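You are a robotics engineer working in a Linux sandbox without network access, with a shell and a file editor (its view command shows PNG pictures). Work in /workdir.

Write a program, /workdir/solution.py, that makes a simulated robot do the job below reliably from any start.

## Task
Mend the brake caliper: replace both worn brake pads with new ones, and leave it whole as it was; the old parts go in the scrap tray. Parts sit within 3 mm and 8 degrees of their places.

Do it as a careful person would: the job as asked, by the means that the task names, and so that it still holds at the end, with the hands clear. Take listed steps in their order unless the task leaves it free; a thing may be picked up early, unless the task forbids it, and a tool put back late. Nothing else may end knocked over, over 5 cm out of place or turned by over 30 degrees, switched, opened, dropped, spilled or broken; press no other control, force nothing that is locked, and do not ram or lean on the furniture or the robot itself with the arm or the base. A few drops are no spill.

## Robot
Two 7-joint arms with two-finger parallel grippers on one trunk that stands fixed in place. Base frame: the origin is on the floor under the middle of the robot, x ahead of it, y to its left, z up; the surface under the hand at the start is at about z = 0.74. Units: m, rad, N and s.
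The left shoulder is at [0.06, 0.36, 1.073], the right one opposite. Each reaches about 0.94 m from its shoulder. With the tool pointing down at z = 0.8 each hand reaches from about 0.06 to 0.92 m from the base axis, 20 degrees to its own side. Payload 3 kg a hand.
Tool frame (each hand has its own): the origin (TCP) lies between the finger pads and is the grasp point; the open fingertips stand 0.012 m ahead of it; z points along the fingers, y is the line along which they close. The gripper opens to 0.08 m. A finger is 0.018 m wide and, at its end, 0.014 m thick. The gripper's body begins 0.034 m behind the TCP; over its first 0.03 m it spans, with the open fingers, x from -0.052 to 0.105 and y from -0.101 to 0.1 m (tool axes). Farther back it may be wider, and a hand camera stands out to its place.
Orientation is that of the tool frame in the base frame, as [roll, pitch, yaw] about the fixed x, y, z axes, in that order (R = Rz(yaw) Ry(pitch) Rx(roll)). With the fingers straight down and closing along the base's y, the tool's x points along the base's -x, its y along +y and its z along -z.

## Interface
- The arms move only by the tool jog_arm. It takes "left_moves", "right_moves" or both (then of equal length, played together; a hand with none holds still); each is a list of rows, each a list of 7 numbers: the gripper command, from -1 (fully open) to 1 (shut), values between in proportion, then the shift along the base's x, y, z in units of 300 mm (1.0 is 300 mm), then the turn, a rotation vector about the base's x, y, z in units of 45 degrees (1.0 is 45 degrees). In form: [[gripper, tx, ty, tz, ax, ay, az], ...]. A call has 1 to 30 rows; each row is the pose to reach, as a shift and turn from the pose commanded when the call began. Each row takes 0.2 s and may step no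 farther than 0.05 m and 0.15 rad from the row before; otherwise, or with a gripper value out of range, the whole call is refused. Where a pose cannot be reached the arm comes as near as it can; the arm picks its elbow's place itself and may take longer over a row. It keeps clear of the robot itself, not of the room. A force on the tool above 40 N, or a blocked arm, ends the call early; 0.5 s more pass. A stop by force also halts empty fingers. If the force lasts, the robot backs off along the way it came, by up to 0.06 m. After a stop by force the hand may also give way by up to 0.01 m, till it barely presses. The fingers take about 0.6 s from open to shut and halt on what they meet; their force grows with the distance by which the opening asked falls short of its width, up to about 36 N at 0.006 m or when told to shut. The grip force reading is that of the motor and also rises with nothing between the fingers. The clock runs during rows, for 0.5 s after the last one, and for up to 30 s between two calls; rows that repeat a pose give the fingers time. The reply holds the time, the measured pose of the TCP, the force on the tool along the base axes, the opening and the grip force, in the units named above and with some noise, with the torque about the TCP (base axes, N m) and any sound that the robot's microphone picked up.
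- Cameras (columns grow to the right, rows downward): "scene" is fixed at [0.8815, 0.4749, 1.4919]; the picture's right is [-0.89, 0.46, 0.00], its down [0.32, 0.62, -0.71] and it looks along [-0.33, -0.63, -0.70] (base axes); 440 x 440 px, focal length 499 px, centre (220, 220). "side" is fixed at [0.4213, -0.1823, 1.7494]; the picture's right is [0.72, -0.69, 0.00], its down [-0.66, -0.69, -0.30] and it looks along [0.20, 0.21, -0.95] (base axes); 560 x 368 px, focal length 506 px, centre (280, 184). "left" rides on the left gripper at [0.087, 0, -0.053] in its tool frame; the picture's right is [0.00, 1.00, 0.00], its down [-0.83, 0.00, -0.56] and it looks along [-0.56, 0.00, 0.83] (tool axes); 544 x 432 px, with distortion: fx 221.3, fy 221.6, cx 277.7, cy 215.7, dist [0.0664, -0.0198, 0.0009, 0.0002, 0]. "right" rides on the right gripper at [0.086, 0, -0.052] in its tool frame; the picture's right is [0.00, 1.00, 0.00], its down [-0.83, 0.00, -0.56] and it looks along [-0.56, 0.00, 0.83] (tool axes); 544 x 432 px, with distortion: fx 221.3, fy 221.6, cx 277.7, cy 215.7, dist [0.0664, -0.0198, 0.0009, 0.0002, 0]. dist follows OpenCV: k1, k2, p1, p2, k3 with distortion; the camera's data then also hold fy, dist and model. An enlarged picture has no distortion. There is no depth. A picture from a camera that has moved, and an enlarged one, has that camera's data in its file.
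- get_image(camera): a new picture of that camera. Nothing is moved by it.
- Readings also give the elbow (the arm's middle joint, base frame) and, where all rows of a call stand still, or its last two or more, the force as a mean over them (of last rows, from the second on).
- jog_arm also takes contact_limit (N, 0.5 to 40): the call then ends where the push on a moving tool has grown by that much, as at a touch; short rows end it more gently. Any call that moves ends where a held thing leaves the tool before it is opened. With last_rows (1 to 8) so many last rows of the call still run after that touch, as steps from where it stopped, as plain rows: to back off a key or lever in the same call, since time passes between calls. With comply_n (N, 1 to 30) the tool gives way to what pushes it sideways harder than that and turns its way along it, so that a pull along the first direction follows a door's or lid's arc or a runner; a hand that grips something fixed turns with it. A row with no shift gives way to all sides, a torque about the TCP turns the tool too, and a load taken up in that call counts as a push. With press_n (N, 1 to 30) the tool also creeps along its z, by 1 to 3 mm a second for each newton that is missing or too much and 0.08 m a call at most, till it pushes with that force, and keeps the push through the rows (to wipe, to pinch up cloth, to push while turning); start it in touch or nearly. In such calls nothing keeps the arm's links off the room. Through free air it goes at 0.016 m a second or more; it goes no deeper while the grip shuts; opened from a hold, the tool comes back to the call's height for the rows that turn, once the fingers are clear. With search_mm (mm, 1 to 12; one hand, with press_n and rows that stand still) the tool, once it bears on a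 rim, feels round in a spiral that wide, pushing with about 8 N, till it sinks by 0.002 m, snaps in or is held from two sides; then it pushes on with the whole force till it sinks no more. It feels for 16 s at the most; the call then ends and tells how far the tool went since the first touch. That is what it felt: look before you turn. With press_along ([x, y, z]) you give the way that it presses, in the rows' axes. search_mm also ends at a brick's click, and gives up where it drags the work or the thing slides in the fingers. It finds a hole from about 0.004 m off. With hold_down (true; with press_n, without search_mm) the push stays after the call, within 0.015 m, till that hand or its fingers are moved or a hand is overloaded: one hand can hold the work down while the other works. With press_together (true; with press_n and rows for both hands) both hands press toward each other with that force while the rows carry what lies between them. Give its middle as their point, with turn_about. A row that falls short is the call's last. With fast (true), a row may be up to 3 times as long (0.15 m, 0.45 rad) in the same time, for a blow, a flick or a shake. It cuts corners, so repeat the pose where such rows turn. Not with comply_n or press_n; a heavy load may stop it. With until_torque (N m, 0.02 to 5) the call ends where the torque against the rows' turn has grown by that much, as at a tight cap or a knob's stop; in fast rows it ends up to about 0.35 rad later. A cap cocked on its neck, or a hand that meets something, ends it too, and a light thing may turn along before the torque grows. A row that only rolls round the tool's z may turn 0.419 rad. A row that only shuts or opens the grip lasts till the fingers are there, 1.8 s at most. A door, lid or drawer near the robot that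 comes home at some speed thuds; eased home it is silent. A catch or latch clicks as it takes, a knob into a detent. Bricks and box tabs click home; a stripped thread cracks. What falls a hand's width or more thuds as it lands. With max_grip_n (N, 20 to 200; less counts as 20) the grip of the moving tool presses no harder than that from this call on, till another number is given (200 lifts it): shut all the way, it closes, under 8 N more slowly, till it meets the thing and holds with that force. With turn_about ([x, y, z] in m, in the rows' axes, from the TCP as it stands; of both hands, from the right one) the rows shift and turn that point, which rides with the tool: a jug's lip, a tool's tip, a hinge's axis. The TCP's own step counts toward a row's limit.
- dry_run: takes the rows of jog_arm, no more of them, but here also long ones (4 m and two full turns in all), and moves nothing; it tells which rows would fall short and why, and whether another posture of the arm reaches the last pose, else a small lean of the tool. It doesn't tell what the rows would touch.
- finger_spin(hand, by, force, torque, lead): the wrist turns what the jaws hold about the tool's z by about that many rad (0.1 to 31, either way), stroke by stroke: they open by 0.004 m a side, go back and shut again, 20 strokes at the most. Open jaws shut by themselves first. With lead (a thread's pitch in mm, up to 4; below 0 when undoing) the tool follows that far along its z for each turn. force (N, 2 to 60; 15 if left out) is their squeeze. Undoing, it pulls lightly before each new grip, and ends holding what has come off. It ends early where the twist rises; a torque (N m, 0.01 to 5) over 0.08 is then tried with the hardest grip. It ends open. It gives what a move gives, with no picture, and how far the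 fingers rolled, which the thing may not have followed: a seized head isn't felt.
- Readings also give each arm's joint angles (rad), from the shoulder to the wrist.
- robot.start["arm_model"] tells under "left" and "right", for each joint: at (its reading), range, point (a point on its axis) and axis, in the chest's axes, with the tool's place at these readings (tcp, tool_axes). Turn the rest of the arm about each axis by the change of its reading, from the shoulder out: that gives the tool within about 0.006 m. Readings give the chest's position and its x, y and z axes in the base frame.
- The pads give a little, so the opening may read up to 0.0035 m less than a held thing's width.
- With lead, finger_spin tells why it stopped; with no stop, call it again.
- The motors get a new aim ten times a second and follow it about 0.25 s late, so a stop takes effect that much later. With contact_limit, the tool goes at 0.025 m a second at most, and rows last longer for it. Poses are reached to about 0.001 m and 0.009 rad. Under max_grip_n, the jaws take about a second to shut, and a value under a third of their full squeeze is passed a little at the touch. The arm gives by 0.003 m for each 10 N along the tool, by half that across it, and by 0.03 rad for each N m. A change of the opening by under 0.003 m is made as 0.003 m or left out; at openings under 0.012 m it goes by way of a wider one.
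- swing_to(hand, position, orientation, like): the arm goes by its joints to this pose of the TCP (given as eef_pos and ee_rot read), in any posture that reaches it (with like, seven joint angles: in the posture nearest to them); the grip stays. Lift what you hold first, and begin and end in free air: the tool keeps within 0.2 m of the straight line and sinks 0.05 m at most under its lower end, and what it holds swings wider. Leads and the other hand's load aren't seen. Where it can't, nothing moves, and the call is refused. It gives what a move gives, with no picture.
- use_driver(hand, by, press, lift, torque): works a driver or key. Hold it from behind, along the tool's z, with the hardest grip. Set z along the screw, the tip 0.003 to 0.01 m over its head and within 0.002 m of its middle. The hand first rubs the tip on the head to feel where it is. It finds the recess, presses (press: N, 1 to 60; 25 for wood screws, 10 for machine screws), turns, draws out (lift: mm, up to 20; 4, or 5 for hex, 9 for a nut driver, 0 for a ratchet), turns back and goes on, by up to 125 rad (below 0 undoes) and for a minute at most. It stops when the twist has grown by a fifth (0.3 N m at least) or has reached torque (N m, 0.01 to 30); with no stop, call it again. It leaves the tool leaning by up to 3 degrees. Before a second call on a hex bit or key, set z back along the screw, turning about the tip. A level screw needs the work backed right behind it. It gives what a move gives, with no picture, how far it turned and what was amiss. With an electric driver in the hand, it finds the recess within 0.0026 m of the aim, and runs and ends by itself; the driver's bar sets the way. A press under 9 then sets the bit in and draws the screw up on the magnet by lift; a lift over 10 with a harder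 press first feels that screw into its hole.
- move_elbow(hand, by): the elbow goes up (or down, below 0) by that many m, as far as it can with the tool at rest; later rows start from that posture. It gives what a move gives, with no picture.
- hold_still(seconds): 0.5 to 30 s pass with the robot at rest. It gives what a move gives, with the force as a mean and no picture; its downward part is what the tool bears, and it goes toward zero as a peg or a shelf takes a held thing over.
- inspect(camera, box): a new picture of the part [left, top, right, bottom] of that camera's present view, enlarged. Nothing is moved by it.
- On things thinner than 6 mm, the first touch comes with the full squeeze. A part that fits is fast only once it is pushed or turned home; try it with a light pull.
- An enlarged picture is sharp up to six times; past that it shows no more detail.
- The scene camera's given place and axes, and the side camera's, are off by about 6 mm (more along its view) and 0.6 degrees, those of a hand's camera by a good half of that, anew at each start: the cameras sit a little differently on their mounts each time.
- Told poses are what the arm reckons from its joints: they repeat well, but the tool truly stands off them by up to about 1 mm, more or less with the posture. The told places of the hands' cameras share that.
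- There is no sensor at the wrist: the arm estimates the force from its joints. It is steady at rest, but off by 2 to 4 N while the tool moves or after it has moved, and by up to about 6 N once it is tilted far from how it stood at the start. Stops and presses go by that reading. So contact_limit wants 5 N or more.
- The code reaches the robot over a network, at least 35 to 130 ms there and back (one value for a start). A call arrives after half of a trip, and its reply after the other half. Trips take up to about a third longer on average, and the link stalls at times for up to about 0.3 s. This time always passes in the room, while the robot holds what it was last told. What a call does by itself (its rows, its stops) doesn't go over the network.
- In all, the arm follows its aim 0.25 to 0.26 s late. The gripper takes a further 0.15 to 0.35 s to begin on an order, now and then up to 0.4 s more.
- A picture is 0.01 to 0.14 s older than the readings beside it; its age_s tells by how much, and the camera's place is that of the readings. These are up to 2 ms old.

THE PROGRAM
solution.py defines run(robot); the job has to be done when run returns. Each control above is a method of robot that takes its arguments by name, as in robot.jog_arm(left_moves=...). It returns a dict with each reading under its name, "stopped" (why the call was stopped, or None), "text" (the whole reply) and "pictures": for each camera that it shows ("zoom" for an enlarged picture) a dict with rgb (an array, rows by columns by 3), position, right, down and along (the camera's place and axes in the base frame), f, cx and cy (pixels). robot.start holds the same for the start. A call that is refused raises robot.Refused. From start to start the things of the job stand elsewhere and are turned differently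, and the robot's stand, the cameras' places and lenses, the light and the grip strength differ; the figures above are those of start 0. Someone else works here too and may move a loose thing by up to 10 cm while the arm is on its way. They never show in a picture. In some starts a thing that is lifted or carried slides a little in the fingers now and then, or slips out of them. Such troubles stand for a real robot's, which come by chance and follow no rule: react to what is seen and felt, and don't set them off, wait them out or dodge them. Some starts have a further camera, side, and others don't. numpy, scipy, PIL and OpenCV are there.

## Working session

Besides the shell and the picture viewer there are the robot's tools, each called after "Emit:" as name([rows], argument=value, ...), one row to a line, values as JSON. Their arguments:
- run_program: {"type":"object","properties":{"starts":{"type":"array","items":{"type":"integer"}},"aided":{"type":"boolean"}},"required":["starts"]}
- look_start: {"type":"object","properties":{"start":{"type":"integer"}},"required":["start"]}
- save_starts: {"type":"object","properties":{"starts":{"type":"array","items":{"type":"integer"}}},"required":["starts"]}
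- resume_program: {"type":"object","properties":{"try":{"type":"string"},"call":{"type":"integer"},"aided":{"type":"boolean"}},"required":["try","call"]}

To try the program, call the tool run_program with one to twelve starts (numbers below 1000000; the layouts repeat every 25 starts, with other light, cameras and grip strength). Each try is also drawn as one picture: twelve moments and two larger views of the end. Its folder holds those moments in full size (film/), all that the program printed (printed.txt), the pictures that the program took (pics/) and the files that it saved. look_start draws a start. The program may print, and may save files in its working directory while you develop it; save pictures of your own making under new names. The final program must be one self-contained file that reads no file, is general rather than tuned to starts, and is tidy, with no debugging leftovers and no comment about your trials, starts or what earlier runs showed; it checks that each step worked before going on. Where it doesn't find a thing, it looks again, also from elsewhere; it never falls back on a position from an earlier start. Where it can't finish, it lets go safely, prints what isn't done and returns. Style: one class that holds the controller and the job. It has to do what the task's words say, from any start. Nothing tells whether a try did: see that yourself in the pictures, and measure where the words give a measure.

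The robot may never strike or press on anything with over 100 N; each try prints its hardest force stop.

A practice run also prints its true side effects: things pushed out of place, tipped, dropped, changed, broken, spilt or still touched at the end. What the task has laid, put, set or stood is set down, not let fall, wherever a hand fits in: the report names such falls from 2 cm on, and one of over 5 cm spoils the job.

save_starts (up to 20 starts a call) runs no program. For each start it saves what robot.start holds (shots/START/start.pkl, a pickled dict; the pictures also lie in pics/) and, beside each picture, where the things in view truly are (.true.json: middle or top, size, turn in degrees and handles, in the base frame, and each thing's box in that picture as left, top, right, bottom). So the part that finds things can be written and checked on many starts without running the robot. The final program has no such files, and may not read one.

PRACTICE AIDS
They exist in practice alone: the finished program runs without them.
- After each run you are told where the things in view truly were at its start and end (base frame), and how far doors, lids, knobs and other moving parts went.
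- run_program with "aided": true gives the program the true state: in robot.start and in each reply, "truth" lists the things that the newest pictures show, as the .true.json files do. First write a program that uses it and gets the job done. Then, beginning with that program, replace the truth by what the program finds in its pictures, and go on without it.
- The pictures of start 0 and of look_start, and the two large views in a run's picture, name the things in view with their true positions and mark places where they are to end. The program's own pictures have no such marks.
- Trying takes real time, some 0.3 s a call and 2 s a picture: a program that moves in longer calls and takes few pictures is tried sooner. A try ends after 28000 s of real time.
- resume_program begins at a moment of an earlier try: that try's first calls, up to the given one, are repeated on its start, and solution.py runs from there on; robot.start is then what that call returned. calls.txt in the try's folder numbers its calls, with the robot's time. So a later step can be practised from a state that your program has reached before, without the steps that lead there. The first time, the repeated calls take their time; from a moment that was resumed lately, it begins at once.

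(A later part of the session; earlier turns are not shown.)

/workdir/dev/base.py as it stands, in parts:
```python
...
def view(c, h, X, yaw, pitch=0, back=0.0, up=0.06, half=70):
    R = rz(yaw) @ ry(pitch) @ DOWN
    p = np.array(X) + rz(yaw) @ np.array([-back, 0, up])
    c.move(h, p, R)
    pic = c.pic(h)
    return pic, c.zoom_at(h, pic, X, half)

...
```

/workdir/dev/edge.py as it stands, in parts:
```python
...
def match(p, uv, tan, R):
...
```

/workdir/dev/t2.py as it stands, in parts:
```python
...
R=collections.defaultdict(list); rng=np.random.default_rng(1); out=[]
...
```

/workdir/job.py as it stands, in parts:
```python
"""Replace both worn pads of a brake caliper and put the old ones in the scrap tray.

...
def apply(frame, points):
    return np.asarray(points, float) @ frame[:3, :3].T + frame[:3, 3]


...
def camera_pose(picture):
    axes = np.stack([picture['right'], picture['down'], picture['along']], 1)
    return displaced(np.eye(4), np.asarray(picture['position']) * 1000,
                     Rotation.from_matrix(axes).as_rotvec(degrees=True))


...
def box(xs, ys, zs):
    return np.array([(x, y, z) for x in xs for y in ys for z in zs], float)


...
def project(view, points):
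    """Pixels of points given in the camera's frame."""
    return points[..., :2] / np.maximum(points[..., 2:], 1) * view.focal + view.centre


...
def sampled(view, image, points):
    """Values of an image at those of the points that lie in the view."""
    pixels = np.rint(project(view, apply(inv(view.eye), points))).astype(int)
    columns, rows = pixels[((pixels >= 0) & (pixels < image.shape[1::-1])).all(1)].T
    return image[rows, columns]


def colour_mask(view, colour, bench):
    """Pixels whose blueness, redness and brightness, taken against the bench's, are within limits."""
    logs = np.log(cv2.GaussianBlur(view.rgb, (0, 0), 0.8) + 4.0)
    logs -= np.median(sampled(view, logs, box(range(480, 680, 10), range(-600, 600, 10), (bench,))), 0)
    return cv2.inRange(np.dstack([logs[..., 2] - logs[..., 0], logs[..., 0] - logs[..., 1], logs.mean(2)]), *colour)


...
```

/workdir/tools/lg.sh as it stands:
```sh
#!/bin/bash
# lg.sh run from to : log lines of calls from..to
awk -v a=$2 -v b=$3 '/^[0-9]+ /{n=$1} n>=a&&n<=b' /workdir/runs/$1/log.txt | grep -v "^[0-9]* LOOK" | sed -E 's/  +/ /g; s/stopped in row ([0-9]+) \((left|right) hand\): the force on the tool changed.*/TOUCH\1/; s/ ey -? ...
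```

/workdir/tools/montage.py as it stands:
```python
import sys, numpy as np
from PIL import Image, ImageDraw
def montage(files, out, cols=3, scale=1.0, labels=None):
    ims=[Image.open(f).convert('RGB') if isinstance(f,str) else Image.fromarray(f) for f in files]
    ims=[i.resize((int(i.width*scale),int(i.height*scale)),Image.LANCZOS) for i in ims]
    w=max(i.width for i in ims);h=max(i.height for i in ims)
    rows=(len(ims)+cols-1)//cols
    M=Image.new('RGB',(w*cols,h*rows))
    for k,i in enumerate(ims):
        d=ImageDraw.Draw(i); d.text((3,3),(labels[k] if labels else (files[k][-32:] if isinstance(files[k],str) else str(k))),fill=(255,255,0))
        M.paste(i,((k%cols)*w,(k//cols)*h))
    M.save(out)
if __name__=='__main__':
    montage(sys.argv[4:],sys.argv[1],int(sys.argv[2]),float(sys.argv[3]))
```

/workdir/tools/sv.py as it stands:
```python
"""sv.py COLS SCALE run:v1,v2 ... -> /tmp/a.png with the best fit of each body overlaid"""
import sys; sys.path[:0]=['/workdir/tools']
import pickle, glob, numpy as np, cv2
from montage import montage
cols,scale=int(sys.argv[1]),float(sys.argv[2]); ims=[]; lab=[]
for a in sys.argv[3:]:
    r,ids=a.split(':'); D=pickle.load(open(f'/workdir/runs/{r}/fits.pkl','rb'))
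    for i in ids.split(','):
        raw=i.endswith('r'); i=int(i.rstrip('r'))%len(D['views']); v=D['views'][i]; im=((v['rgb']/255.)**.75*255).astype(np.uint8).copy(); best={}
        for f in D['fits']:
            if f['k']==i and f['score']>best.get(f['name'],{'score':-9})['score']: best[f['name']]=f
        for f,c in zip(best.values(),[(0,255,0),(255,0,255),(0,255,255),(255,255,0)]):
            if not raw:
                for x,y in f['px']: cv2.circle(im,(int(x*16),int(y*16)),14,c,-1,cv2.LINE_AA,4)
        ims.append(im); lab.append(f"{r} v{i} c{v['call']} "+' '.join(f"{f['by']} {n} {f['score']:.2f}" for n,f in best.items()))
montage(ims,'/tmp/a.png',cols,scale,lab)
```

```bash
cd /workdir && tools/lg.sh 025_start10 328 372 150 | grep -v "scan " | head -50
```

```text
328 attempt/grasp l t 372.9 [577.8 309.2 800.7 0. 2.7 0. ] F [0.7 2.9 0.3] w 19.6 g 37 
SLIP near new pad
329 attempt/shift l t 374.2 [576.9 308.9 826.2 0. 2.7 0. ] F [ 0.2 1. -1.4] w 19.6 g 37 
330 attempt/shift l t 375.8 [577.2 309.1 832.5 0. 2.7 0. ] F [ 0.4 0.9 -1.4] w 27.6 g 0 
331 attempt/shift l t 377.4 [577.1 309.3 837.9 0. 2.7 0. ] F [-0.6 1.3 -1.6] w 0.0 g 29 
PRINT near new pad: left the tool (emulated)
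332 recover/let_go/open_to l t 379.3 [577.1 309.3 837.9 0. 2.7 0. ] F [-0.4 1.3 -1.4] w 30.0 g 0 
333 recover/let_go l t 380.5 [578.6 309.7 868.5 -0. 2.6 0. ] F [ 1.6 2. -2.2] w 30.0 g 0 
335 attempt/find/examine/travel l t 381.3 [578.8 309.3 849.5 0. 2.7 0. ] F [ 0.1 0.9 -0.8] w 30.0 g 0 
 T new brake pad (0.58, 0.322, 0.782) -82.0 46
 fit v38 best_within RACKED_PAD 0.12 [572.8 310.4 785.3 -0. 1.2 -5.8] d [-3.4 1.2 -0.2 -0. -1.5 -5.9]
 fit v38 best_within RACKED_PAD 0.16 [562.9 296.5 780.1 -17.4 -15.2 17.8] d [ -9. -15.2 -4.5 -17.7 -17.8 18.5]
338 attempt/find/seek/travel/shift l t 386.4 [579.8 308.9 930.2 0. 2.7 0. ] F [ 0.4 2.3 -1.2] w 30.0 g 0 
339 attempt/find/seek/travel l t 387.3 [535.9 309.8 929.8 -0. -0.3 -0. ] F [ 1.2 1.9 -0.9] w 30.0 g 0 
345 attempt/find/seek/travel l t 415.5 [465.7 399.8 930.4 -0.1 -0.3 -0. ] F [ 1.3 0.4 -1.5] w 30.0 g 0 
350 attempt/find/seek/travel l t 441.6 [465.8 220.8 930.5 -0. -0.2 -0. ] F [ 0.7 2. -1.9] w 30.0 g 0 
357 attempt/find/examine/travel l t 486.0 [562.1 108.5 853.9 -0.1 0. -89.6] F [ 0.4 1.2 -0.2] w 30.0 g 0 
358 attempt/find/examine/travel l t 489.0 [ 658. -3. 854.4 -0.2 2.3 -179.5] F [ 0.4 1.2 -0.9] w 30.0 g 0 
359 attempt/find/examine/travel l t 490.5 [ 657.4 -3.8 847.2 -0.1 2.4 -179.2] F [ 0. 1.1 -1.6] w 30.0 g 0 
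 fit v48 best_within RACKED_PAD 0.04 [ 657.7 -9.8 783.9 -0.1 3.4 -178.2] d [ 2.4 5.4 0. -0.1 0.8 1. ]
 fit v48 best_within RACKED_PAD 0.11 [648.7 -12.5 788.7 8.1 14.5 177.9] d [ 9.2 9.8 5.3 8.1 11.9 -3.3]
PRINT near new pad: the near new pad could not be measured
361 recover/let_go/open_to l t 495.3 [ 657.5 -3.8 847.2 -0.1 2.4 -179.2] F [ 0.1 1.2 -1.6] w 30.0 g 0 
362 recover/let_go l t 496.2 [ 656.5 -3.8 877.8 -0.1 2.4 -179.2] F [ 0.5 1.6 -2.1] w 30.0 g 0 
364 attempt/find/examine/travel l t 497.2 [ 657.3 -5. 848.9 0.2 2.8 -179.3] F [ 0.6 1.6 -1.3] w 30.0 g 0 
 fit v49 best_within RACKED_PAD 0.05 [ 656.1 -10.5 783.9 -0. 3.5 -178.1] d [ 4. 6.1 0.1 -0. 0.9 1.1]
 fit v49 best_within RACKED_PAD 0.15 [ 647.3 -12.4 792.1 9.7 4.4 -171.7] d [12.4 9.7 8.4 9.7 1.8 7.1]
367 attempt/find/seek/travel/shift l t 502.4 [ 657.7 -4. 930.4 0.2 2.8 -179.2] F [-0.4 0.5 -0.9] w 30.0 g 0 
368 attempt/find/seek/travel l t 505.4 [638.9 -4.7 930.3 0.2 0.3 -89.6] F [-0.6 1. -0.9] w 30.0 g 0 
369 attempt/find/seek/travel l t 508.4 [621. -4.9 930.1 -0.1 0.3 0.1] F [ 0.1 0.2 -0.2] w 30.0 g 0 
```

```bash
cd /workdir && cat > tools/wide.py <<'E'
"""wide.py RUN COLOUR idx... : wide views (by order) with the colour mask -> /tmp/a.png"""
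import sys; sys.path[:0]=['/workdir','/workdir/tools']
import job, cv2, json, glob, numpy as np
from PIL import Image
from types import SimpleNamespace
from montage import montage
def load(f):
    j=json.load(open(f)); rgb=np.array(Image.open(f[:-4]+'png').convert('RGB'))
    return SimpleNamespace(rgb=rgb,focal=j['f'],centre=np.array([j['cx'],j['cy']])-.5,eye=job.camera_pose(j),name=f)
def wides(run): return [v for v in (load(f) for f in sorted(glob.glob(f'/workdir/runs/{run}/pics/*_zoom.json'),key=lambda f:int(f.split('/')[-1].split('_')[0])) if json.load(open(f))['f']<245)]
if __name__=='__main__':
    ims=[]
    for a in sys.argv[1:]:
        run,col,ids=a.split(':'); W=wides(run); print(run,[w.name.split('/')[-1][:3] for w in W])
        for i in ids.split(','):
            v=W[int(i)]; m=job.colour_mask(v,getattr(job,col),740); ims+=[v.rgb,np.dstack([m]*3)]
    montage(ims,'/tmp/a.png',2,0.8)
E
python tools/wide.py 025_start3:BLACK:-1 025_start8:BLACK:-1
```

```text
025_start3 ['001', '025', '182', '246', '290', '355', '411', '469', '522']
025_start8 ['001', '023', '095', '222', '300', '328', '394', '449', '506', '559', '567', '576']
```

View /tmp/a.png

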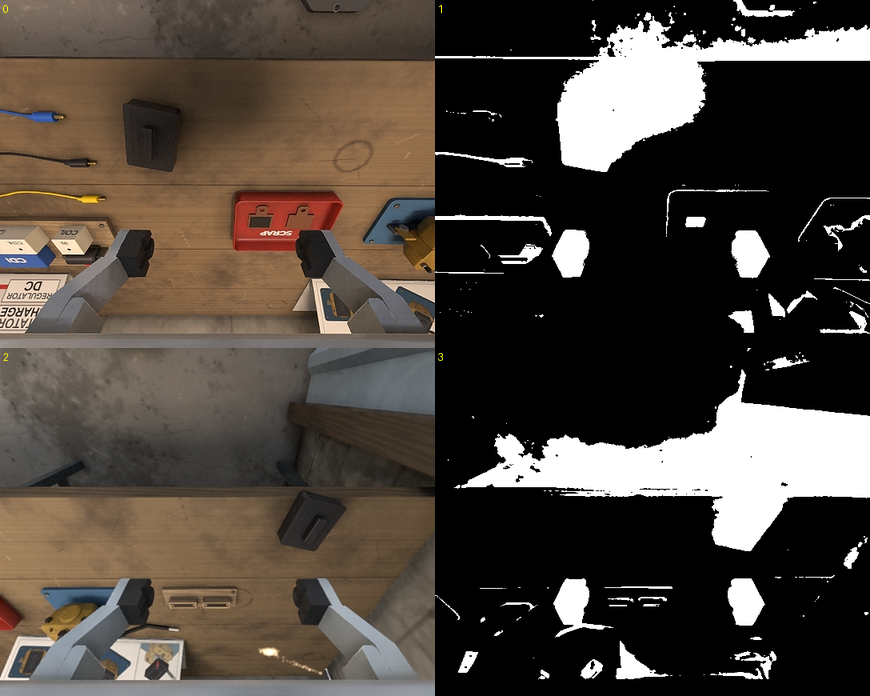

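```bash
cd /workdir && cat > /tmp/t.py <<'E'
import sys; sys.path[:0]=['/workdir','/workdir/tools']
from wide import *
from job import *
def tints(v):
    logs = np.log(cv2.GaussianBlur(v.rgb, (0, 0), 0.8) + 4.0)
    logs -= np.median(sampled(v, logs, box(range(480, 680, 10), range(-600, 600, 10), (740,))), 0)
    return np.dstack([logs[..., 2] - logs[..., 0], logs[..., 0] - logs[..., 1], logs.mean(2)])
ims=[]
for r,i in (('025_start0',-3),('025_start2',-3),('025_start3',-4),('025_start8',-6),('025_start10',5),('025_start11',-3)):
    v=wides(r)[i]; t=tints(v)
    c=lambda a,lo,hi: cv2.applyColorMap(np.clip((a-lo)/(hi-lo)*255,0,255).astype(np.uint8),cv2.COLORMAP_TURBO)[...,::-1].copy()
    ims+=[x[30:330] for x in (v.rgb,c(t[...,0],-.2,1.0),c(t[...,2],-1.6,.8))]
montage(ims,'/tmp/a.png',3,0.8)
E
python /tmp/t.py
```

```text
(no output)
```

View /tmp/a.png

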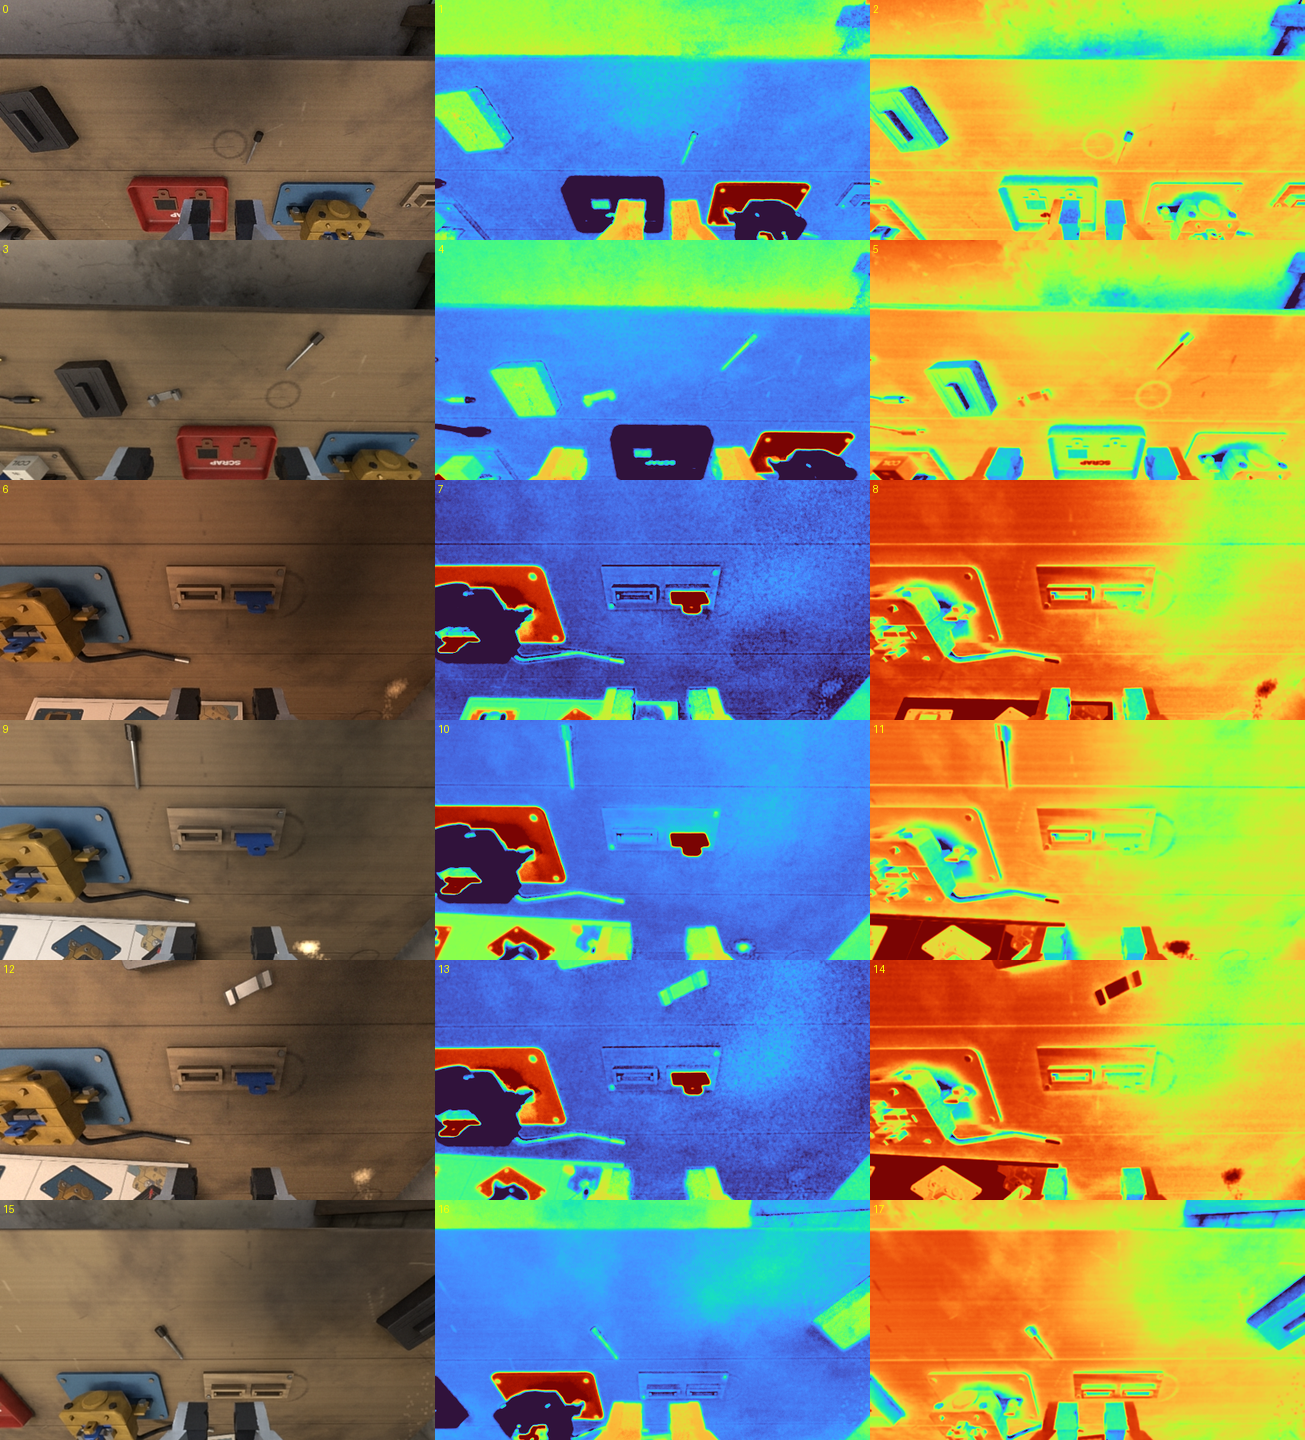

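```bash
cd /workdir && ls shots | wc -l; ls shots | tr '\n' ' '; cat > dev/cases.py <<'E'
"""wide views with the true places of things in them (from the logs' truth lines)"""
import sys; sys.path[:0]=['/workdir','/workdir/tools']
import re, ast, glob, pickle, numpy as np
from wide import *
def cases(run):
    out=[]; W=wides(run); L=open(f'/workdir/runs/{run}/log.txt').read().split('\n'); state={}; k=0; pend=None; C=None
    for i,l in enumerate(L+['0 x']):
        if l.startswith('        T '):
            m=re.match(r'\s+T (.*) (\(.*\)) (\S+) (\S+)',l); name=m[1]; p=np.array(ast.literal_eval(m[2]))*1000
            if name=='dust cover' and C is None: C=p-(0,0,18)
            if 'brake pad' in name: state.setdefault(name,[]).append(p)
            else: state[name]=[p]
        elif re.match(r'\d+ ',l):
            if pend is not None: out.append((W[k],{a:list(b) for a,b in state.items()},C,pend)); k+=1; pend=None
            if 'LOOK' in l:
                prev=next((x for x in reversed(L[:i]) if re.match(r'\d+ ',x)),'')
                if 'choose_parking' in l or l.endswith('LOOK look') or ('scan/look' in l and 'scan/look' not in prev): pend=l
    return out,len(W)
if __name__=='__main__':
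    for r in sorted(glob.glob('/workdir/runs/025_*')):
        c,n=cases(r.split('/')[-1]); print(r,len(c),n)
E
python dev/cases.py; grep LOOK runs/025_start0/log.txt | head -12
```

```text
12
0 1 10 11 2 3 4 5 6 7 8 9 1 LOOK scan/look
2 LOOK scan/look
7 LOOK look
9 LOOK look
11 LOOK look
13 LOOK look
15 LOOK look
17 LOOK look
20 LOOK 
24 LOOK find/examine/locate/look
40 LOOK find/examine/locate/look
53 LOOK set_aside/measure_grip/lookTraceback (most recent call last):
  File "/workdir/dev/cases.py", line 21, in <module>
    c,n=cases(r.split('/')[-1]); print(r,len(c),n)
        ~~~~~^^^^^^^^^^^^^^^^^^
  File "/workdir/dev/cases.py", line 14, in cases
    if pend is not None: out.append((W[k],{a:list(b) for a,b in state.items()},C,pend)); k+=1; pend=None
                                     ~^^^
IndexError: list index out of range
```

```bash
cd /workdir && cat > dev/cases.py <<'E'
"""wide views with the true places of things in them (from the logs' truth lines)"""
import sys; sys.path[:0]=['/workdir','/workdir/tools']
import re, ast, glob, pickle, json, numpy as np
from wide import load
def cases(run):
    out=[]; F=sorted(glob.glob(f'/workdir/runs/{run}/pics/*_zoom.json'),key=lambda f:int(f.split('/')[-1].split('_')[0]))
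    L=open(f'/workdir/runs/{run}/log.txt').read().split('\n'); state={}; k=0; pend=None; C=None
    for l in L+['0 x']:
        if l.startswith('        T '):
            m=re.match(r'\s+T (.*) (\(.*\)) (\S+) (\S+)',l); name=m[1]; p=np.array(ast.literal_eval(m[2]))*1000
            if name=='dust cover' and C is None: C=p-(0,0,18)
            if 'brake pad' in name: state.setdefault(name,[]).append(p)
            else: state[name]=[p]
        elif re.match(r'\d+ ',l):
            if pend is not None:
                if k<len(F) and json.load(open(F[k]))['f']<245: out.append((load(F[k]),{a:list(b) for a,b in state.items()},C,pend))
                k+=1; pend=None
            if ' LOOK' in l: pend=l
    return out
E
cat > /tmp/t.py <<'E'
import sys; sys.path[:0]=['/workdir','/workdir/tools','/workdir/dev']
from cases import *
from job import *
np.set_printoptions(precision=2,suppress=True,linewidth=200)
def tints(v):
    logs = np.log(cv2.GaussianBlur(v.rgb, (0, 0), 0.8) + 4.0)
    logs -= np.median(sampled(v, logs, box(range(480, 680, 10), range(-600, 600, 10), (740,))), 0)
    return np.dstack([logs[..., 2] - logs[..., 0], logs[..., 0] - logs[..., 1], logs.mean(2)])
S={}
for r in sorted(glob.glob('runs/02[45]_*')):
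    for v,st,C,l in cases(r.split('/')[-1]):
        if C is None: continue
        t=tints(v); tool=v.eye
        pts={'plate':[C+(-52,y,-62.6) for y in(-50,0,50)],'tray':[C+(-60,-265+y,-66) for y in (-60,0,60)]}
        for n in ('dust cover','pad spring','pad pin'):
            p=st.get(n,[C])[-1]
            if p[2]<765 and p[0]-v.eye[0,3]<190: pts[n]=[p+(0,0,6*(n=='dust cover')-4*(n=='pad spring'))+d for d in ([(20,20,0),(-20,20,0),(20,-20,0),(-20,-20,0)] if n=='dust cover' else [(0,0,0)])]
        for i,p in enumerate([p for p in st.get('worn brake pad',[]) if p[2]<750][-2:]):
            if p[0]-v.eye[0,3]<200: pts['worn%d'%(p[1]>C[1]-265)]=[p+(8,0,0)]
        if 'find/seek' in l and v.eye[1,3]>C[1]+150 and len(st.get('pad spring',[]))and st['pad spring'][-1][2]<765: pts['new']=[C+(-27,269,-20)]
        if C[0]-v.eye[0,3]>260: pts.pop('plate'); pts.pop('tray')
        for n,p in pts.items():
            x=sampled(v,t,np.array(p))
            if len(x): S.setdefault(n,[]).append(np.median(x,0))
for n,x in S.items(): print(n,len(x),*np.percentile(x,[10,25,50,75,90],axis=0).T)
E
python /tmp/t.py
```

```text
plate 83 [0.82 0.87 0.92 1.01 1.06] [-0.57 -0.52 -0.46 -0.43 -0.38] [-0.14 -0.05  0.1   0.22  0.33]
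tray 50 [-0.65 -0.59 -0.53 -0.41 -0.17] [0.35 0.52 0.61 0.66 0.73] [-0.74 -0.61 -0.14  0.02  0.44]
dust cover 43 [0.34 0.36 0.41 0.45 0.48] [-0.2  -0.18 -0.15 -0.13 -0.11] [-0.89 -0.83 -0.72 -0.6  -0.22]
pad spring 26 [0.31 0.32 0.35 0.37 0.4 ] [-0.18 -0.17 -0.16 -0.13 -0.13] [0.05 0.11 0.59 0.77 0.94]
pad pin 25 [0.11 0.18 0.3  0.32 0.38] [-0.17 -0.14 -0.12 -0.07 -0.05] [-0.05  0.13  0.22  0.49  0.59]
new 21 [1.12 1.24 1.31 1.59 1.62] [-0.73 -0.69 -0.48 -0.44 -0.38] [-0.68 -0.55 -0.38 -0.26 -0.15]
worn0 30 [0.25 0.27 0.3  0.32 0.33] [-0.21 -0.19 -0.16 -0.13 -0.11] [-0.67 -0.56 -0.42 -0.35 -0.08]
worn1 36 [-0.25 -0.21 -0.19 -0.17 -0.16] [0.08 0.12 0.15 0.18 0.2 ] [-0.05  0.06  0.13  0.15  0.16]
```

```bash
cd /workdir && cat > /tmp/t.py <<'E'
import sys; sys.path[:0]=['/workdir','/workdir/tools','/workdir/dev']
from cases import *
from job import *
np.set_printoptions(precision=0,suppress=True,linewidth=200)
def likeness(view, colours, bench):
    logs = np.log(cv2.GaussianBlur(view.rgb, (0, 0), 0.8) + 4.0)
    logs -= np.median(sampled(view, logs, box(range(480, 680, 10), range(-600, 600, 10), (bench,))), 0)
    tint = np.dstack([logs[..., 2] - logs[..., 0], logs[..., 0] - logs[..., 1]])
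    return np.max([np.exp(-(norm(tint - colour, axis=2) / (0.12 + 0.2 * norm(colour))) ** 2) for colour in colours], 0)
def patches(view, image, centre, size, reach):
    steps = np.arange(-300, 300, 2)
    grid = np.stack(np.meshgrid(steps, steps, 0), -1)[:, :, 0] + centre
    plan = cv2.remap(image, project(view, apply(inv(view.eye), grid)).astype(np.float32), None, cv2.INTER_LINEAR)
    contrast = cv2.GaussianBlur(plan, (0, 0), size / 2) - cv2.GaussianBlur(plan, (0, 0), size)
    peaks = (contrast == cv2.dilate(contrast, np.ones((2*size, 2*size)))) & (contrast > 0.04)
    merit = contrast[peaks] * np.exp(-(norm(grid[peaks] - centre, axis=1) / reach) ** 2)
    return grid[peaks][np.argsort(-merit)], contrast[peaks][np.argsort(-merit)]
N=(0.38,-0.15); rng=np.random.default_rng(0); R={}
spec={'caliper':([(0.93,-.47)],50,746),'scrap tray':([(-.55,.62)],50,760),'dust cover':([N],26,758),'pad spring':([N],11,746),'pad pin':([N],7,746),'worn':([N,(-.2,.15)],14,746),'new':([(1.35,-.55)],12,775)}
for r in sorted(glob.glob('runs/02[245]_*')):
    for v,st,C,l in cases(r.split('/')[-1]):
        if C is None: continue
        T=[]
        if v.eye[2,3]>1050: T.append(('caliper',C,np.array([650,0,0])))
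        elif v.eye[2,3]>950:
            T.append(('scrap tray',C+(-10,-265,0),None))
            T+=[(n,st[n][-1],None) for n in ('dust cover','pad spring','pad pin') if n in st and st[n][-1][2]<765]
            T+=[('worn',p,None) for p in [p for p in st.get('worn brake pad',[]) if p[2]<750][-2:]]
            if 'dust cover' in st and st['dust cover'][-1][2]>800: T+=[('new',C+(-27,y,0),None) for y in (201,269)]
        for n,p,a in T:
            if a is None:
                if not(-50<p[0]-v.eye[0,3]<210 and abs(p[1]-v.eye[1,3])<150): continue
                a=p+np.r_[rng.uniform(-75,75,2),0]
            col,size,z=spec[n]; P,c=patches(v,likeness(v,col,740),np.r_[a[:2],z],size,200)
            keep=P[:,0]>C[0]-265; P,c=P[keep],c[keep]
            others=[st[m][-1] for m in ('dust cover','pad spring','pad pin') if m in st and m!=n and st[m][-1][2]<765]
            keep=np.array([all(norm((q-o)[:2])>30 for o in others) for q in P],bool); P,c=P[keep],c[keep]
            d=norm((P-p)[:,:2],axis=1) if len(P) else np.array([999]); k=d.argmin()
            R.setdefault(n,[]).append((k,d[k],c[k]*100 if len(P) else 0))
for n,x in R.items():
    x=np.array(x); print(n,len(x),'\n rank',x[:,0],'\n err ',x[:,1],'\n con ',x[:,2])
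E
python /tmp/t.py
```

```text
caliper 18 
 rank [0. 0. 0. 0. 0. 0. 0. 0. 0. 0. 0. 0. 0. 0. 0. 0. 0. 0.] 
 err  [45. 47. 54. 38. 50. 51. 49. 48. 42. 45. 45. 42. 43. 49. 51. 47. 54. 45.] 
 con  [20. 21. 17. 21. 16. 15. 18. 18. 19. 18. 20. 19. 19. 18. 14. 21. 17. 20.]
scrap tray 30 
 rank [0. 0. 0. 0. 0. 0. 0. 0. 0. 0. 0. 0. 0. 0. 0. 0. 0. 0. 0. 0. 0. 0. 0. 0. 0. 0. 0. 0. 0. 0.] 
 err  [16. 19. 17. 25. 13. 23. 19. 25. 21. 19. 17. 23. 12. 25. 18. 32. 32. 29. 31. 31. 32. 32. 17. 36. 16. 13. 11. 32. 20. 25.] 
 con  [34. 33. 29. 29. 31. 22. 32. 28. 31. 32. 34. 31. 33. 27. 29. 22. 16. 16. 16. 16. 16. 16. 26. 20. 35. 31. 32. 22. 33. 25.]
dust cover 37 
 rank [0. 0. 0. 0. 0. 0. 0. 0. 0. 0. 0. 0. 0. 0. 0. 0. 0. 0. 0. 0. 0. 0. 0. 0. 0. 0. 0. 0. 0. 0. 0. 0. 0. 0. 0. 0. 0.] 
 err  [ 8.  6. 10.  7.  7.  6.  8.  8.  7.  5.  5.  6. 10. 19.  4.  4.  7. 20. 21.  6. 19.  2. 25. 25. 27. 26. 26. 27.  2.  2. 12.  9.  8. 14.  9.  8.  7.] 
 con  [38. 38. 28. 17. 17. 26. 27. 33. 38. 37. 17. 21. 38. 28. 36. 38. 33. 32. 31. 33. 19. 38. 19. 19. 19. 19. 20. 19. 35. 38. 29. 39. 33. 23. 29. 31. 33.]
pad spring 27 
 rank [0. 0. 0. 0. 0. 0. 0. 0. 0. 1. 1. 1. 0. 2. 1. 1. 0. 1. 0. 0. 0. 0. 0. 0. 1. 0. 0.] 
 err  [ 9.  9.  9.  9. 10.  7.  5.  4.  5.  3.  3.  8.  9.  9.  2.  2.  6.  5.  3.  7. 14. 10. 17.  5.  3.  9.  6.] 
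 con  [24. 23. 13.  7.  8. 22. 22. 24. 24. 21. 24. 22. 24. 25. 21. 21. 19. 23. 24. 23. 23. 22. 25. 24. 23. 21. 25.]
pad pin 25 
 rank [1. 2. 5. 4. 4. 0. 1. 2. 6. 4. 4. 0. 0. 2. 0. 0. 1. 7. 1. 6. 4. 0. 1. 5. 7.] 
 err  [ 7.  3.  1.  6. 11. 13. 15. 19.  6.  9. 19.  8. 11.  8. 12.  9.  2. 11. 19. 19. 17. 12. 12.  5.  6.] 
 con  [12. 12. 10.  6.  6. 12. 12. 13.  9. 11. 11. 10. 10. 11. 15. 13. 10.  9. 16. 12.  8. 10. 11. 11. 11.]
new 6 
 rank [0. 0. 0. 0. 0. 0.] 
 err  [5. 6. 5. 4. 1. 2.] 
 con  [33. 29. 37. 34. 37. 34.]
worn 18 
 rank [0. 0. 0. 0. 0. 0. 0. 0. 0. 0. 0. 0. 0. 0. 0. 0. 0. 0.] 
 err  [ 6.  6.  9.  8. 11. 11. 11.  9. 10.  9. 10. 10. 11. 10.  9.  9.  5.  2.] 
 con  [27. 29. 28. 29. 28. 31. 26. 33. 27. 34. 26. 33. 26. 34. 17. 21. 23. 22.]
```

```bash
cd /workdir && python - <<'E'
s=open('/tmp/t.py').read()
i=s.index('def patches'); j=s.index('N=(0.38')
s=s[:i]+'''def patches(view, image, centre, size, areas):
    steps = np.arange(-350, 350)
    grid = np.stack(np.meshgrid(steps, steps, 0), -1)[:, :, 0] + centre
    plan = cv2.remap(image, project(view, apply(inv(view.eye), grid)).astype(np.float32), None, cv2.INTER_LINEAR)
    mask = cv2.morphologyEx(cv2.blur(plan, (3, 3)), cv2.MORPH_TOPHAT, np.ones((size, size))) > THR
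    boxes = map(cv2.minAreaRect, cv2.findContours(np.uint8(mask), cv2.RETR_EXTERNAL, cv2.CHAIN_APPROX_SIMPLE)[0])
    b=sorted([(grid[0, 0] + (*middle, 0),np.prod(sides)) for middle, sides, _ in boxes if areas[0] < np.prod(sides) < areas[1]],key=lambda x:norm(x[0]-centre))
    return np.reshape([x[0] for x in b],(-1,3)),np.array([x[1] for x in b])/1000
THR=float(sys.argv[1])
'''+s[j:]
s=s.replace("col,size,z=spec[n]; P,c=patches(v,likeness(v,col,740),np.r_[a[:2],z],size,200)","col,_,z=spec[n]; P,c=patches(v,likeness(v,col,740),np.r_[a[:2],z],*SZ[n])")
s=s.replace("for r in sorted","SZ={'caliper':(260,(9000,40000)),'scrap tray':(260,(9000,45000)),'dust cover':(110,(2500,14000)),'pad spring':(50,(250,2500)),'pad pin':(50,(150,1500)),'worn':(80,(300,5000)),'new':(80,(200,5000))}\nfor r in sorted")
open('/tmp/t2.py','w').write(s)
E
python /tmp/t2.py 0.4
```

```text
caliper 18 
 rank [0. 0. 0. 0. 0. 0. 0. 0. 0. 0. 0. 0. 0. 0. 0. 0. 0. 0.] 
 err  [6. 5. 8. 2. 0. 1. 2. 2. 4. 3. 6. 4. 4. 2. 5. 5. 8. 4.] 
 con  [2011. 2105. 1942. 2011. 1937. 1942. 1954. 1954. 2108. 2045. 2011. 2091. 2052. 1956. 1936. 2105. 1942. 2010.]
scrap tray 30 
 rank [0. 0. 0. 0. 0. 0. 0. 0. 0. 0. 0. 0. 0. 0. 0. 0. 0. 0. 0. 0. 0. 0. 0. 0. 0. 0. 0. 0. 0. 0.] 
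 err  [2. 7. 5. 2. 5. 3. 3. 4. 4. 5. 3. 4. 3. 3. 2. 2. 2. 2. 2. 2. 2. 2. 6. 5. 7. 4. 2. 3. 2. 2.] 
 con  [2481. 2517. 2247. 2432. 2387. 2387. 2419. 2335. 2402. 2450. 2464. 2405. 2206. 2204. 2305. 2377. 2362. 2380. 2349. 2362. 2380. 2362. 2366. 2537. 2447. 2473. 2361. 2401. 2366. 2471.]
dust cover 37 
 rank [0. 0. 0. 0. 0. 0. 0. 0. 0. 0. 0. 0. 0. 0. 0. 0. 0. 0. 0. 0. 0. 0. 0. 0. 0. 0. 0. 0. 0. 0. 0. 0. 0. 0. 0. 0. 0.] 
 err  [  7.   7.   8. 208.  10.   7.   7.   9.   8.   4. 351.   8.  11.  18.   0.   3.   2.  20.  20.   4.  17.   2.  28.  28.  24. 188.  24.  29.   5.   4.  14.   8.   0. 260. 999.   4.   5.] 
 con  [ 466.  441.  474.  352.  362.  433.  421.  540.  448.  442. 1308.  432.  441.  340.  586.  601.  590.  314.  307.  552.  322.  545.  261.  255.  260.  509.  260.  258.  613.  570.  364.  630.  603.
 1393.    0.  630.  707.]
pad spring 27 
 rank [0. 1. 0. 0. 0. 0. 0. 0. 0. 0. 0. 0. 0. 0. 0. 0. 0. 0. 0. 0. 0. 0. 0. 0. 0. 0. 0.] 
 err  [  8.   8.   9. 309. 141.   5.   5.   1.   1.   2.   2.   5.   6.   4.   2.   2.   0.   2.   1.   3.   7.   4.   8.   1.   1.   1.   1.] 
 con  [ 81.  74.  43.  80.  64.  70.  65.  80. 119.  68.  66.  73.  91. 111.  72.  72.  32.  86. 109.  98.  88.  78. 119.  80.  85. 111. 108.]
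pad pin 25 
 rank [0. 1. 0. 0. 0. 0. 0. 0. 0. 0. 1. 0. 0. 0. 0. 0. 0. 0. 0. 0. 0. 0. 0. 0. 0.] 
 err  [  2. 200.   5. 267. 240.   4.   3.   5.   2.   2.   1.   5.   6.   4.   5.   6.   1.   2.   0.   4.   2.   2.   1.   3.   4.] 
 con  [ 40.  32.  16. 147.  23.  33.  44.  38.  22.  30.  48.  16.  15.  34.  38.  37.  40.  40.  42.  27.  15.  28.  30.  25.  18.]
new 6 
 rank [0. 0. 0. 0. 0. 0.] 
 err  [14. 14.  5.  5.  9.  9.] 
 con  [247. 238. 220. 215. 215. 219.]
worn 18 
 rank [0. 0. 0. 0. 2. 0. 1. 0. 2. 0. 2. 1. 0. 1. 0. 1. 1. 0.] 
 err  [ 6.  3.  3. 70.  3. 70.  3. 58.  4. 57.  3. 59.  3. 58.  8.  5.  1.  2.] 
 con  [221. 231. 271. 288. 267. 270. 277. 113. 282.  99. 276. 104. 282.  84. 251. 221. 231. 226.]
```

```bash
cd /workdir && python - <<'E'
s=open('/tmp/t2.py').read()
s=s.replace("            R.setdefault(n","            if d[k]>22 and n not in('worn',) and v.name not in seen: seen.add(v.name); print(n,v.name[14:],p,d[k]); ims+=[v.rgb[:300],np.dstack([np.uint8(255*likeness(v,col,740))]*3)[:300]]\n            R.setdefault(n").replace("R={}","R={}; ims=[]; seen=set()")
s=s[:s.index('for n,x in R.items')]+"from montage import montage\nmontage(ims[:2]+ims[-12:],'/tmp/a.png',4,0.65)\n"
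open('/tmp/t3.py','w').write(s)
E
python /tmp/t3.py 0.4
```

```text
dust cover 022_start33/pics/174_zoom.json [595. 150. 758.] 208.36262310573332
pad spring 022_start5/pics/175_zoom.json [564.  71. 746.] 309.4512528481572
pad spring 022_start5/pics/210_zoom.json [564.  71. 746.] 141.4026917668425
dust cover 022_start7/pics/173_zoom.json [495. 200. 758.] 351.1207247542623
pad pin 024_start1/pics/290_zoom.json [ 588. -197.  745.] 200.09602247431852
pad pin 024_start7/pics/211_zoom.json [489. 283. 745.] 266.53890634723166
pad pin 024_start7/pics/259_zoom.json [489. 283. 745.] 239.5786579135761
dust cover 025_start10/pics/422_zoom.json [422. 203. 758.] 27.92667736121203
dust cover 025_start10/pics/469_zoom.json [422. 203. 758.] 28.31272178486297
dust cover 025_start10/pics/513_zoom.json [422. 203. 758.] 24.26821064660876
dust cover 025_start10/pics/561_zoom.json [422. 203. 758.] 188.04161512222427
dust cover 025_start10/pics/610_zoom.json [422. 203. 758.] 24.139150068450487
dust cover 025_start10/pics/656_zoom.json [422. 203. 758.] 28.642898288377122
dust cover 025_start8/pics/449_zoom.json [531. 450. 758.] 259.6738663440858
dust cover 025_start8/pics/559_zoom.json [531. 450. 758.] 999
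```

View /tmp/a.png

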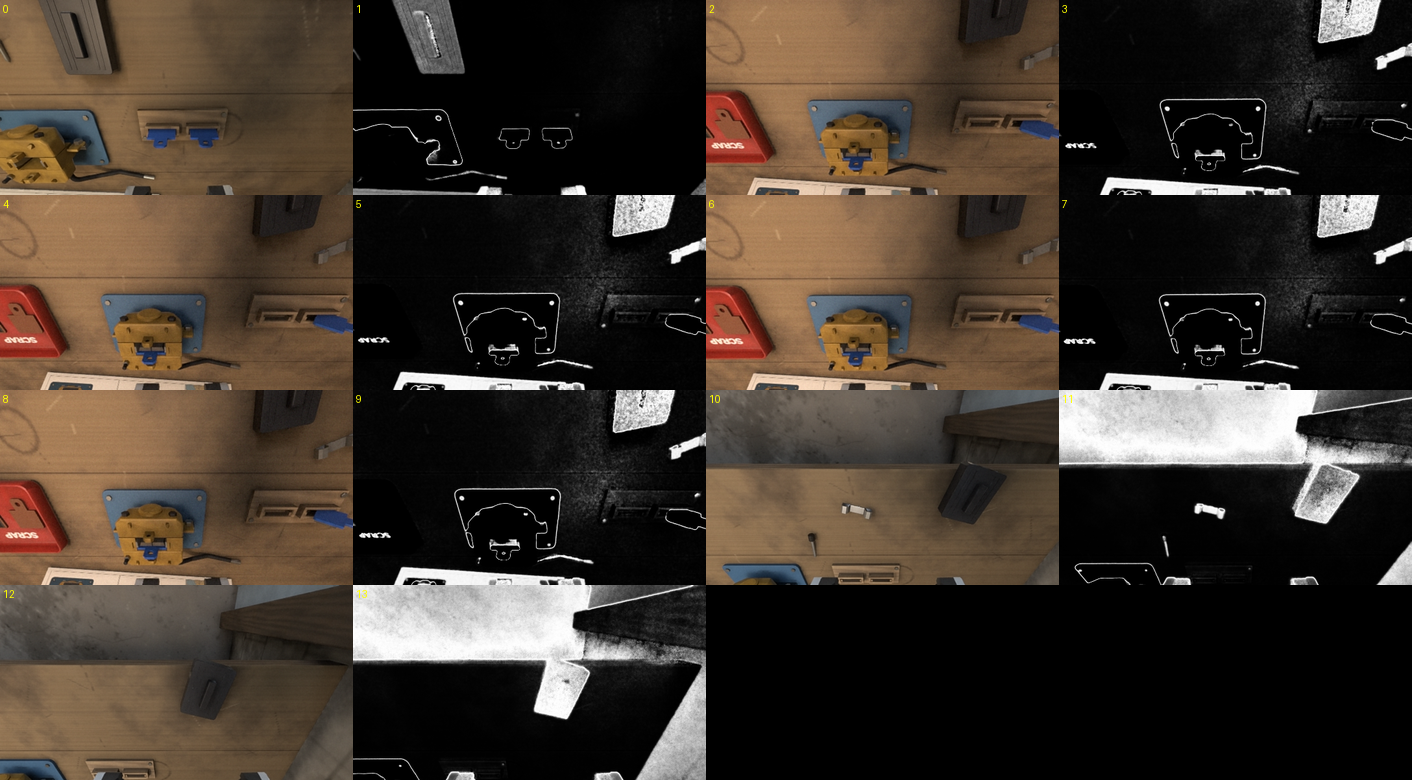

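```bash
cd /workdir && python - <<'E'
s=open('/tmp/t2.py').read()
i=s.index('def patches'); j=s.index('THR=')
s=s[:i]+'''def patches(view, image, centre, size, areas):
    grid = np.stack(np.meshgrid(np.arange(-262, 100), np.arange(-480, 480), 0), -1)[:, :, 0] + (*(CC[:2] if size!=261 else (650,0)), centre[2])
    if size==261: grid = np.stack(np.meshgrid(np.arange(-262, 300), np.arange(-480, 480), 0), -1)[:, :, 0] + (650,0, centre[2])
    plan = cv2.remap(image, project(view, apply(inv(view.eye), grid)).astype(np.float32), None, cv2.INTER_LINEAR)
    b=[]
    for thr in (0.55,THR):
        mask = cv2.blur(plan, (3, 3)) > thr
        boxes = map(cv2.minAreaRect, cv2.findContours(np.uint8(mask), cv2.RETR_EXTERNAL, cv2.CHAIN_APPROX_SIMPLE)[0])
        for middle, sides, _ in boxes:
            p=grid[0, 0] + (*middle, 0)
            if areas[0] < np.prod(sides) < areas[1] and all(norm(p-q[0])>8 for q in b): b.append((p,np.prod(sides)))
    b=sorted(b,key=lambda x:norm(x[0]-centre))
    return np.reshape([x[0] for x in b],(-1,3)),np.array([x[1] for x in b])/1000
'''+s[j:]
s=s.replace("        T=[]","        T=[]; CC=C").replace("'caliper':(260","'caliper':(261").replace("abs(p[1]-v.eye[1,3])<150","abs(p[1]-v.eye[1,3])<150 and (p[0]-v.eye[0,3]>-5 or n!='dust cover')")
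open('/tmp/t3.py','w').write(s)
E
python /tmp/t3.py 0.25
```

```text
caliper 18 
 rank [0. 0. 0. 0. 0. 0. 0. 0. 0. 0. 0. 0. 0. 0. 0. 0. 0. 0.] 
 err  [6. 5. 7. 2. 1. 1. 2. 1. 4. 3. 6. 4. 5. 2. 5. 5. 7. 4.] 
 con  [1966. 2047. 1909. 1954. 1912. 1886. 1909. 1914. 2074. 1987. 1966. 2074. 1994. 1909. 1868. 2047. 1909. 1982.]
scrap tray 30 
 rank [0. 0. 0. 0. 0. 0. 0. 0. 0. 0. 0. 0. 1. 0. 0. 0. 0. 0. 0. 0. 0. 0. 0. 0. 0. 0. 1. 0. 0. 0.] 
 err  [5. 4. 2. 4. 6. 3. 3. 4. 4. 5. 2. 5. 3. 8. 2. 6. 4. 0. 4. 4. 4. 4. 6. 5. 3. 7. 3. 1. 2. 2.] 
 con  [2365. 2302. 2081. 2246. 2213. 2233. 2450. 2180. 2329. 2418. 2391. 2151. 2235. 2044. 2336. 2222. 2116. 2236. 2083. 2075. 2120. 2079. 2278. 2500. 2309. 2363. 2394. 2547. 2315. 2457.]
dust cover 26 
 rank [0. 0. 0. 0. 0. 0. 0. 0. 0. 0. 0. 0. 0. 0. 0. 0. 0. 0. 0. 0. 0. 0. 0. 0. 0. 0.] 
 err  [ 6.  7.  8.  8.  8.  7.  6.  7.  8.  4.  7.  7. 11.  0.  2.  3.  4.  2.  4.  3.  3.  3.  2.  2.  2.  2.] 
 con  [453. 434. 460. 451. 459. 420. 408. 481. 435. 435. 460. 466. 435. 570. 595. 580. 536. 530. 575. 532. 414. 544. 634. 578. 581. 633.]
pad spring 27 
 rank [0. 0. 0. 0. 0. 1. 1. 0. 0. 0. 0. 0. 0. 0. 0. 1. 0. 0. 0. 0. 0. 0. 0. 0. 0. 0. 0.] 
 err  [8. 8. 1. 8. 8. 5. 5. 6. 1. 6. 2. 5. 7. 4. 2. 2. 0. 2. 1. 4. 7. 4. 9. 1. 1. 1. 1.] 
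 con  [ 74.  73.  74.  37.  37.  71.  73.  53. 107.  46.  60.  66.  89. 105.  65.  66.  28.  93. 103.  92.  82.  73. 112.  74.  79. 108. 100.]
pad pin 25 
 rank [0. 0. 0. 0. 0. 0. 0. 1. 0. 1. 1. 0. 0. 0. 0. 0. 0. 1. 0. 0. 0. 0. 0. 0. 2.] 
 err  [1. 3. 2. 7. 7. 4. 3. 6. 2. 2. 1. 2. 2. 4. 5. 6. 1. 1. 1. 4. 1. 7. 6. 2. 1.] 
 con  [34. 43. 44. 18. 18. 19. 38. 27. 32. 23. 38. 27. 27. 44. 29. 34. 34. 36. 36. 23. 33. 16. 16. 33. 31.]
new 6 
 rank [0. 0. 0. 0. 0. 0.] 
 err  [14. 14.  5.  5.  9.  9.] 
 con  [234. 229. 211. 215. 211. 206.]
worn 18 
 rank [0. 2. 1. 1. 1. 0. 1. 0. 3. 3. 2. 0. 1. 0. 3. 0. 1. 1.] 
 err  [ 3.  4.  3. 70.  3. 70.  3.  3.  3.  3.  3.  3.  3.  2. 10. 13.  4.  2.] 
 con  [179. 245. 256. 264. 256. 255. 256. 264. 261. 260. 255. 260. 261. 264. 165.  56. 217. 212.]
```

```bash
cd /workdir && python tools/sv.py 3 0.8 025_start10:37,38r,39r
```

```text
(no output)
```

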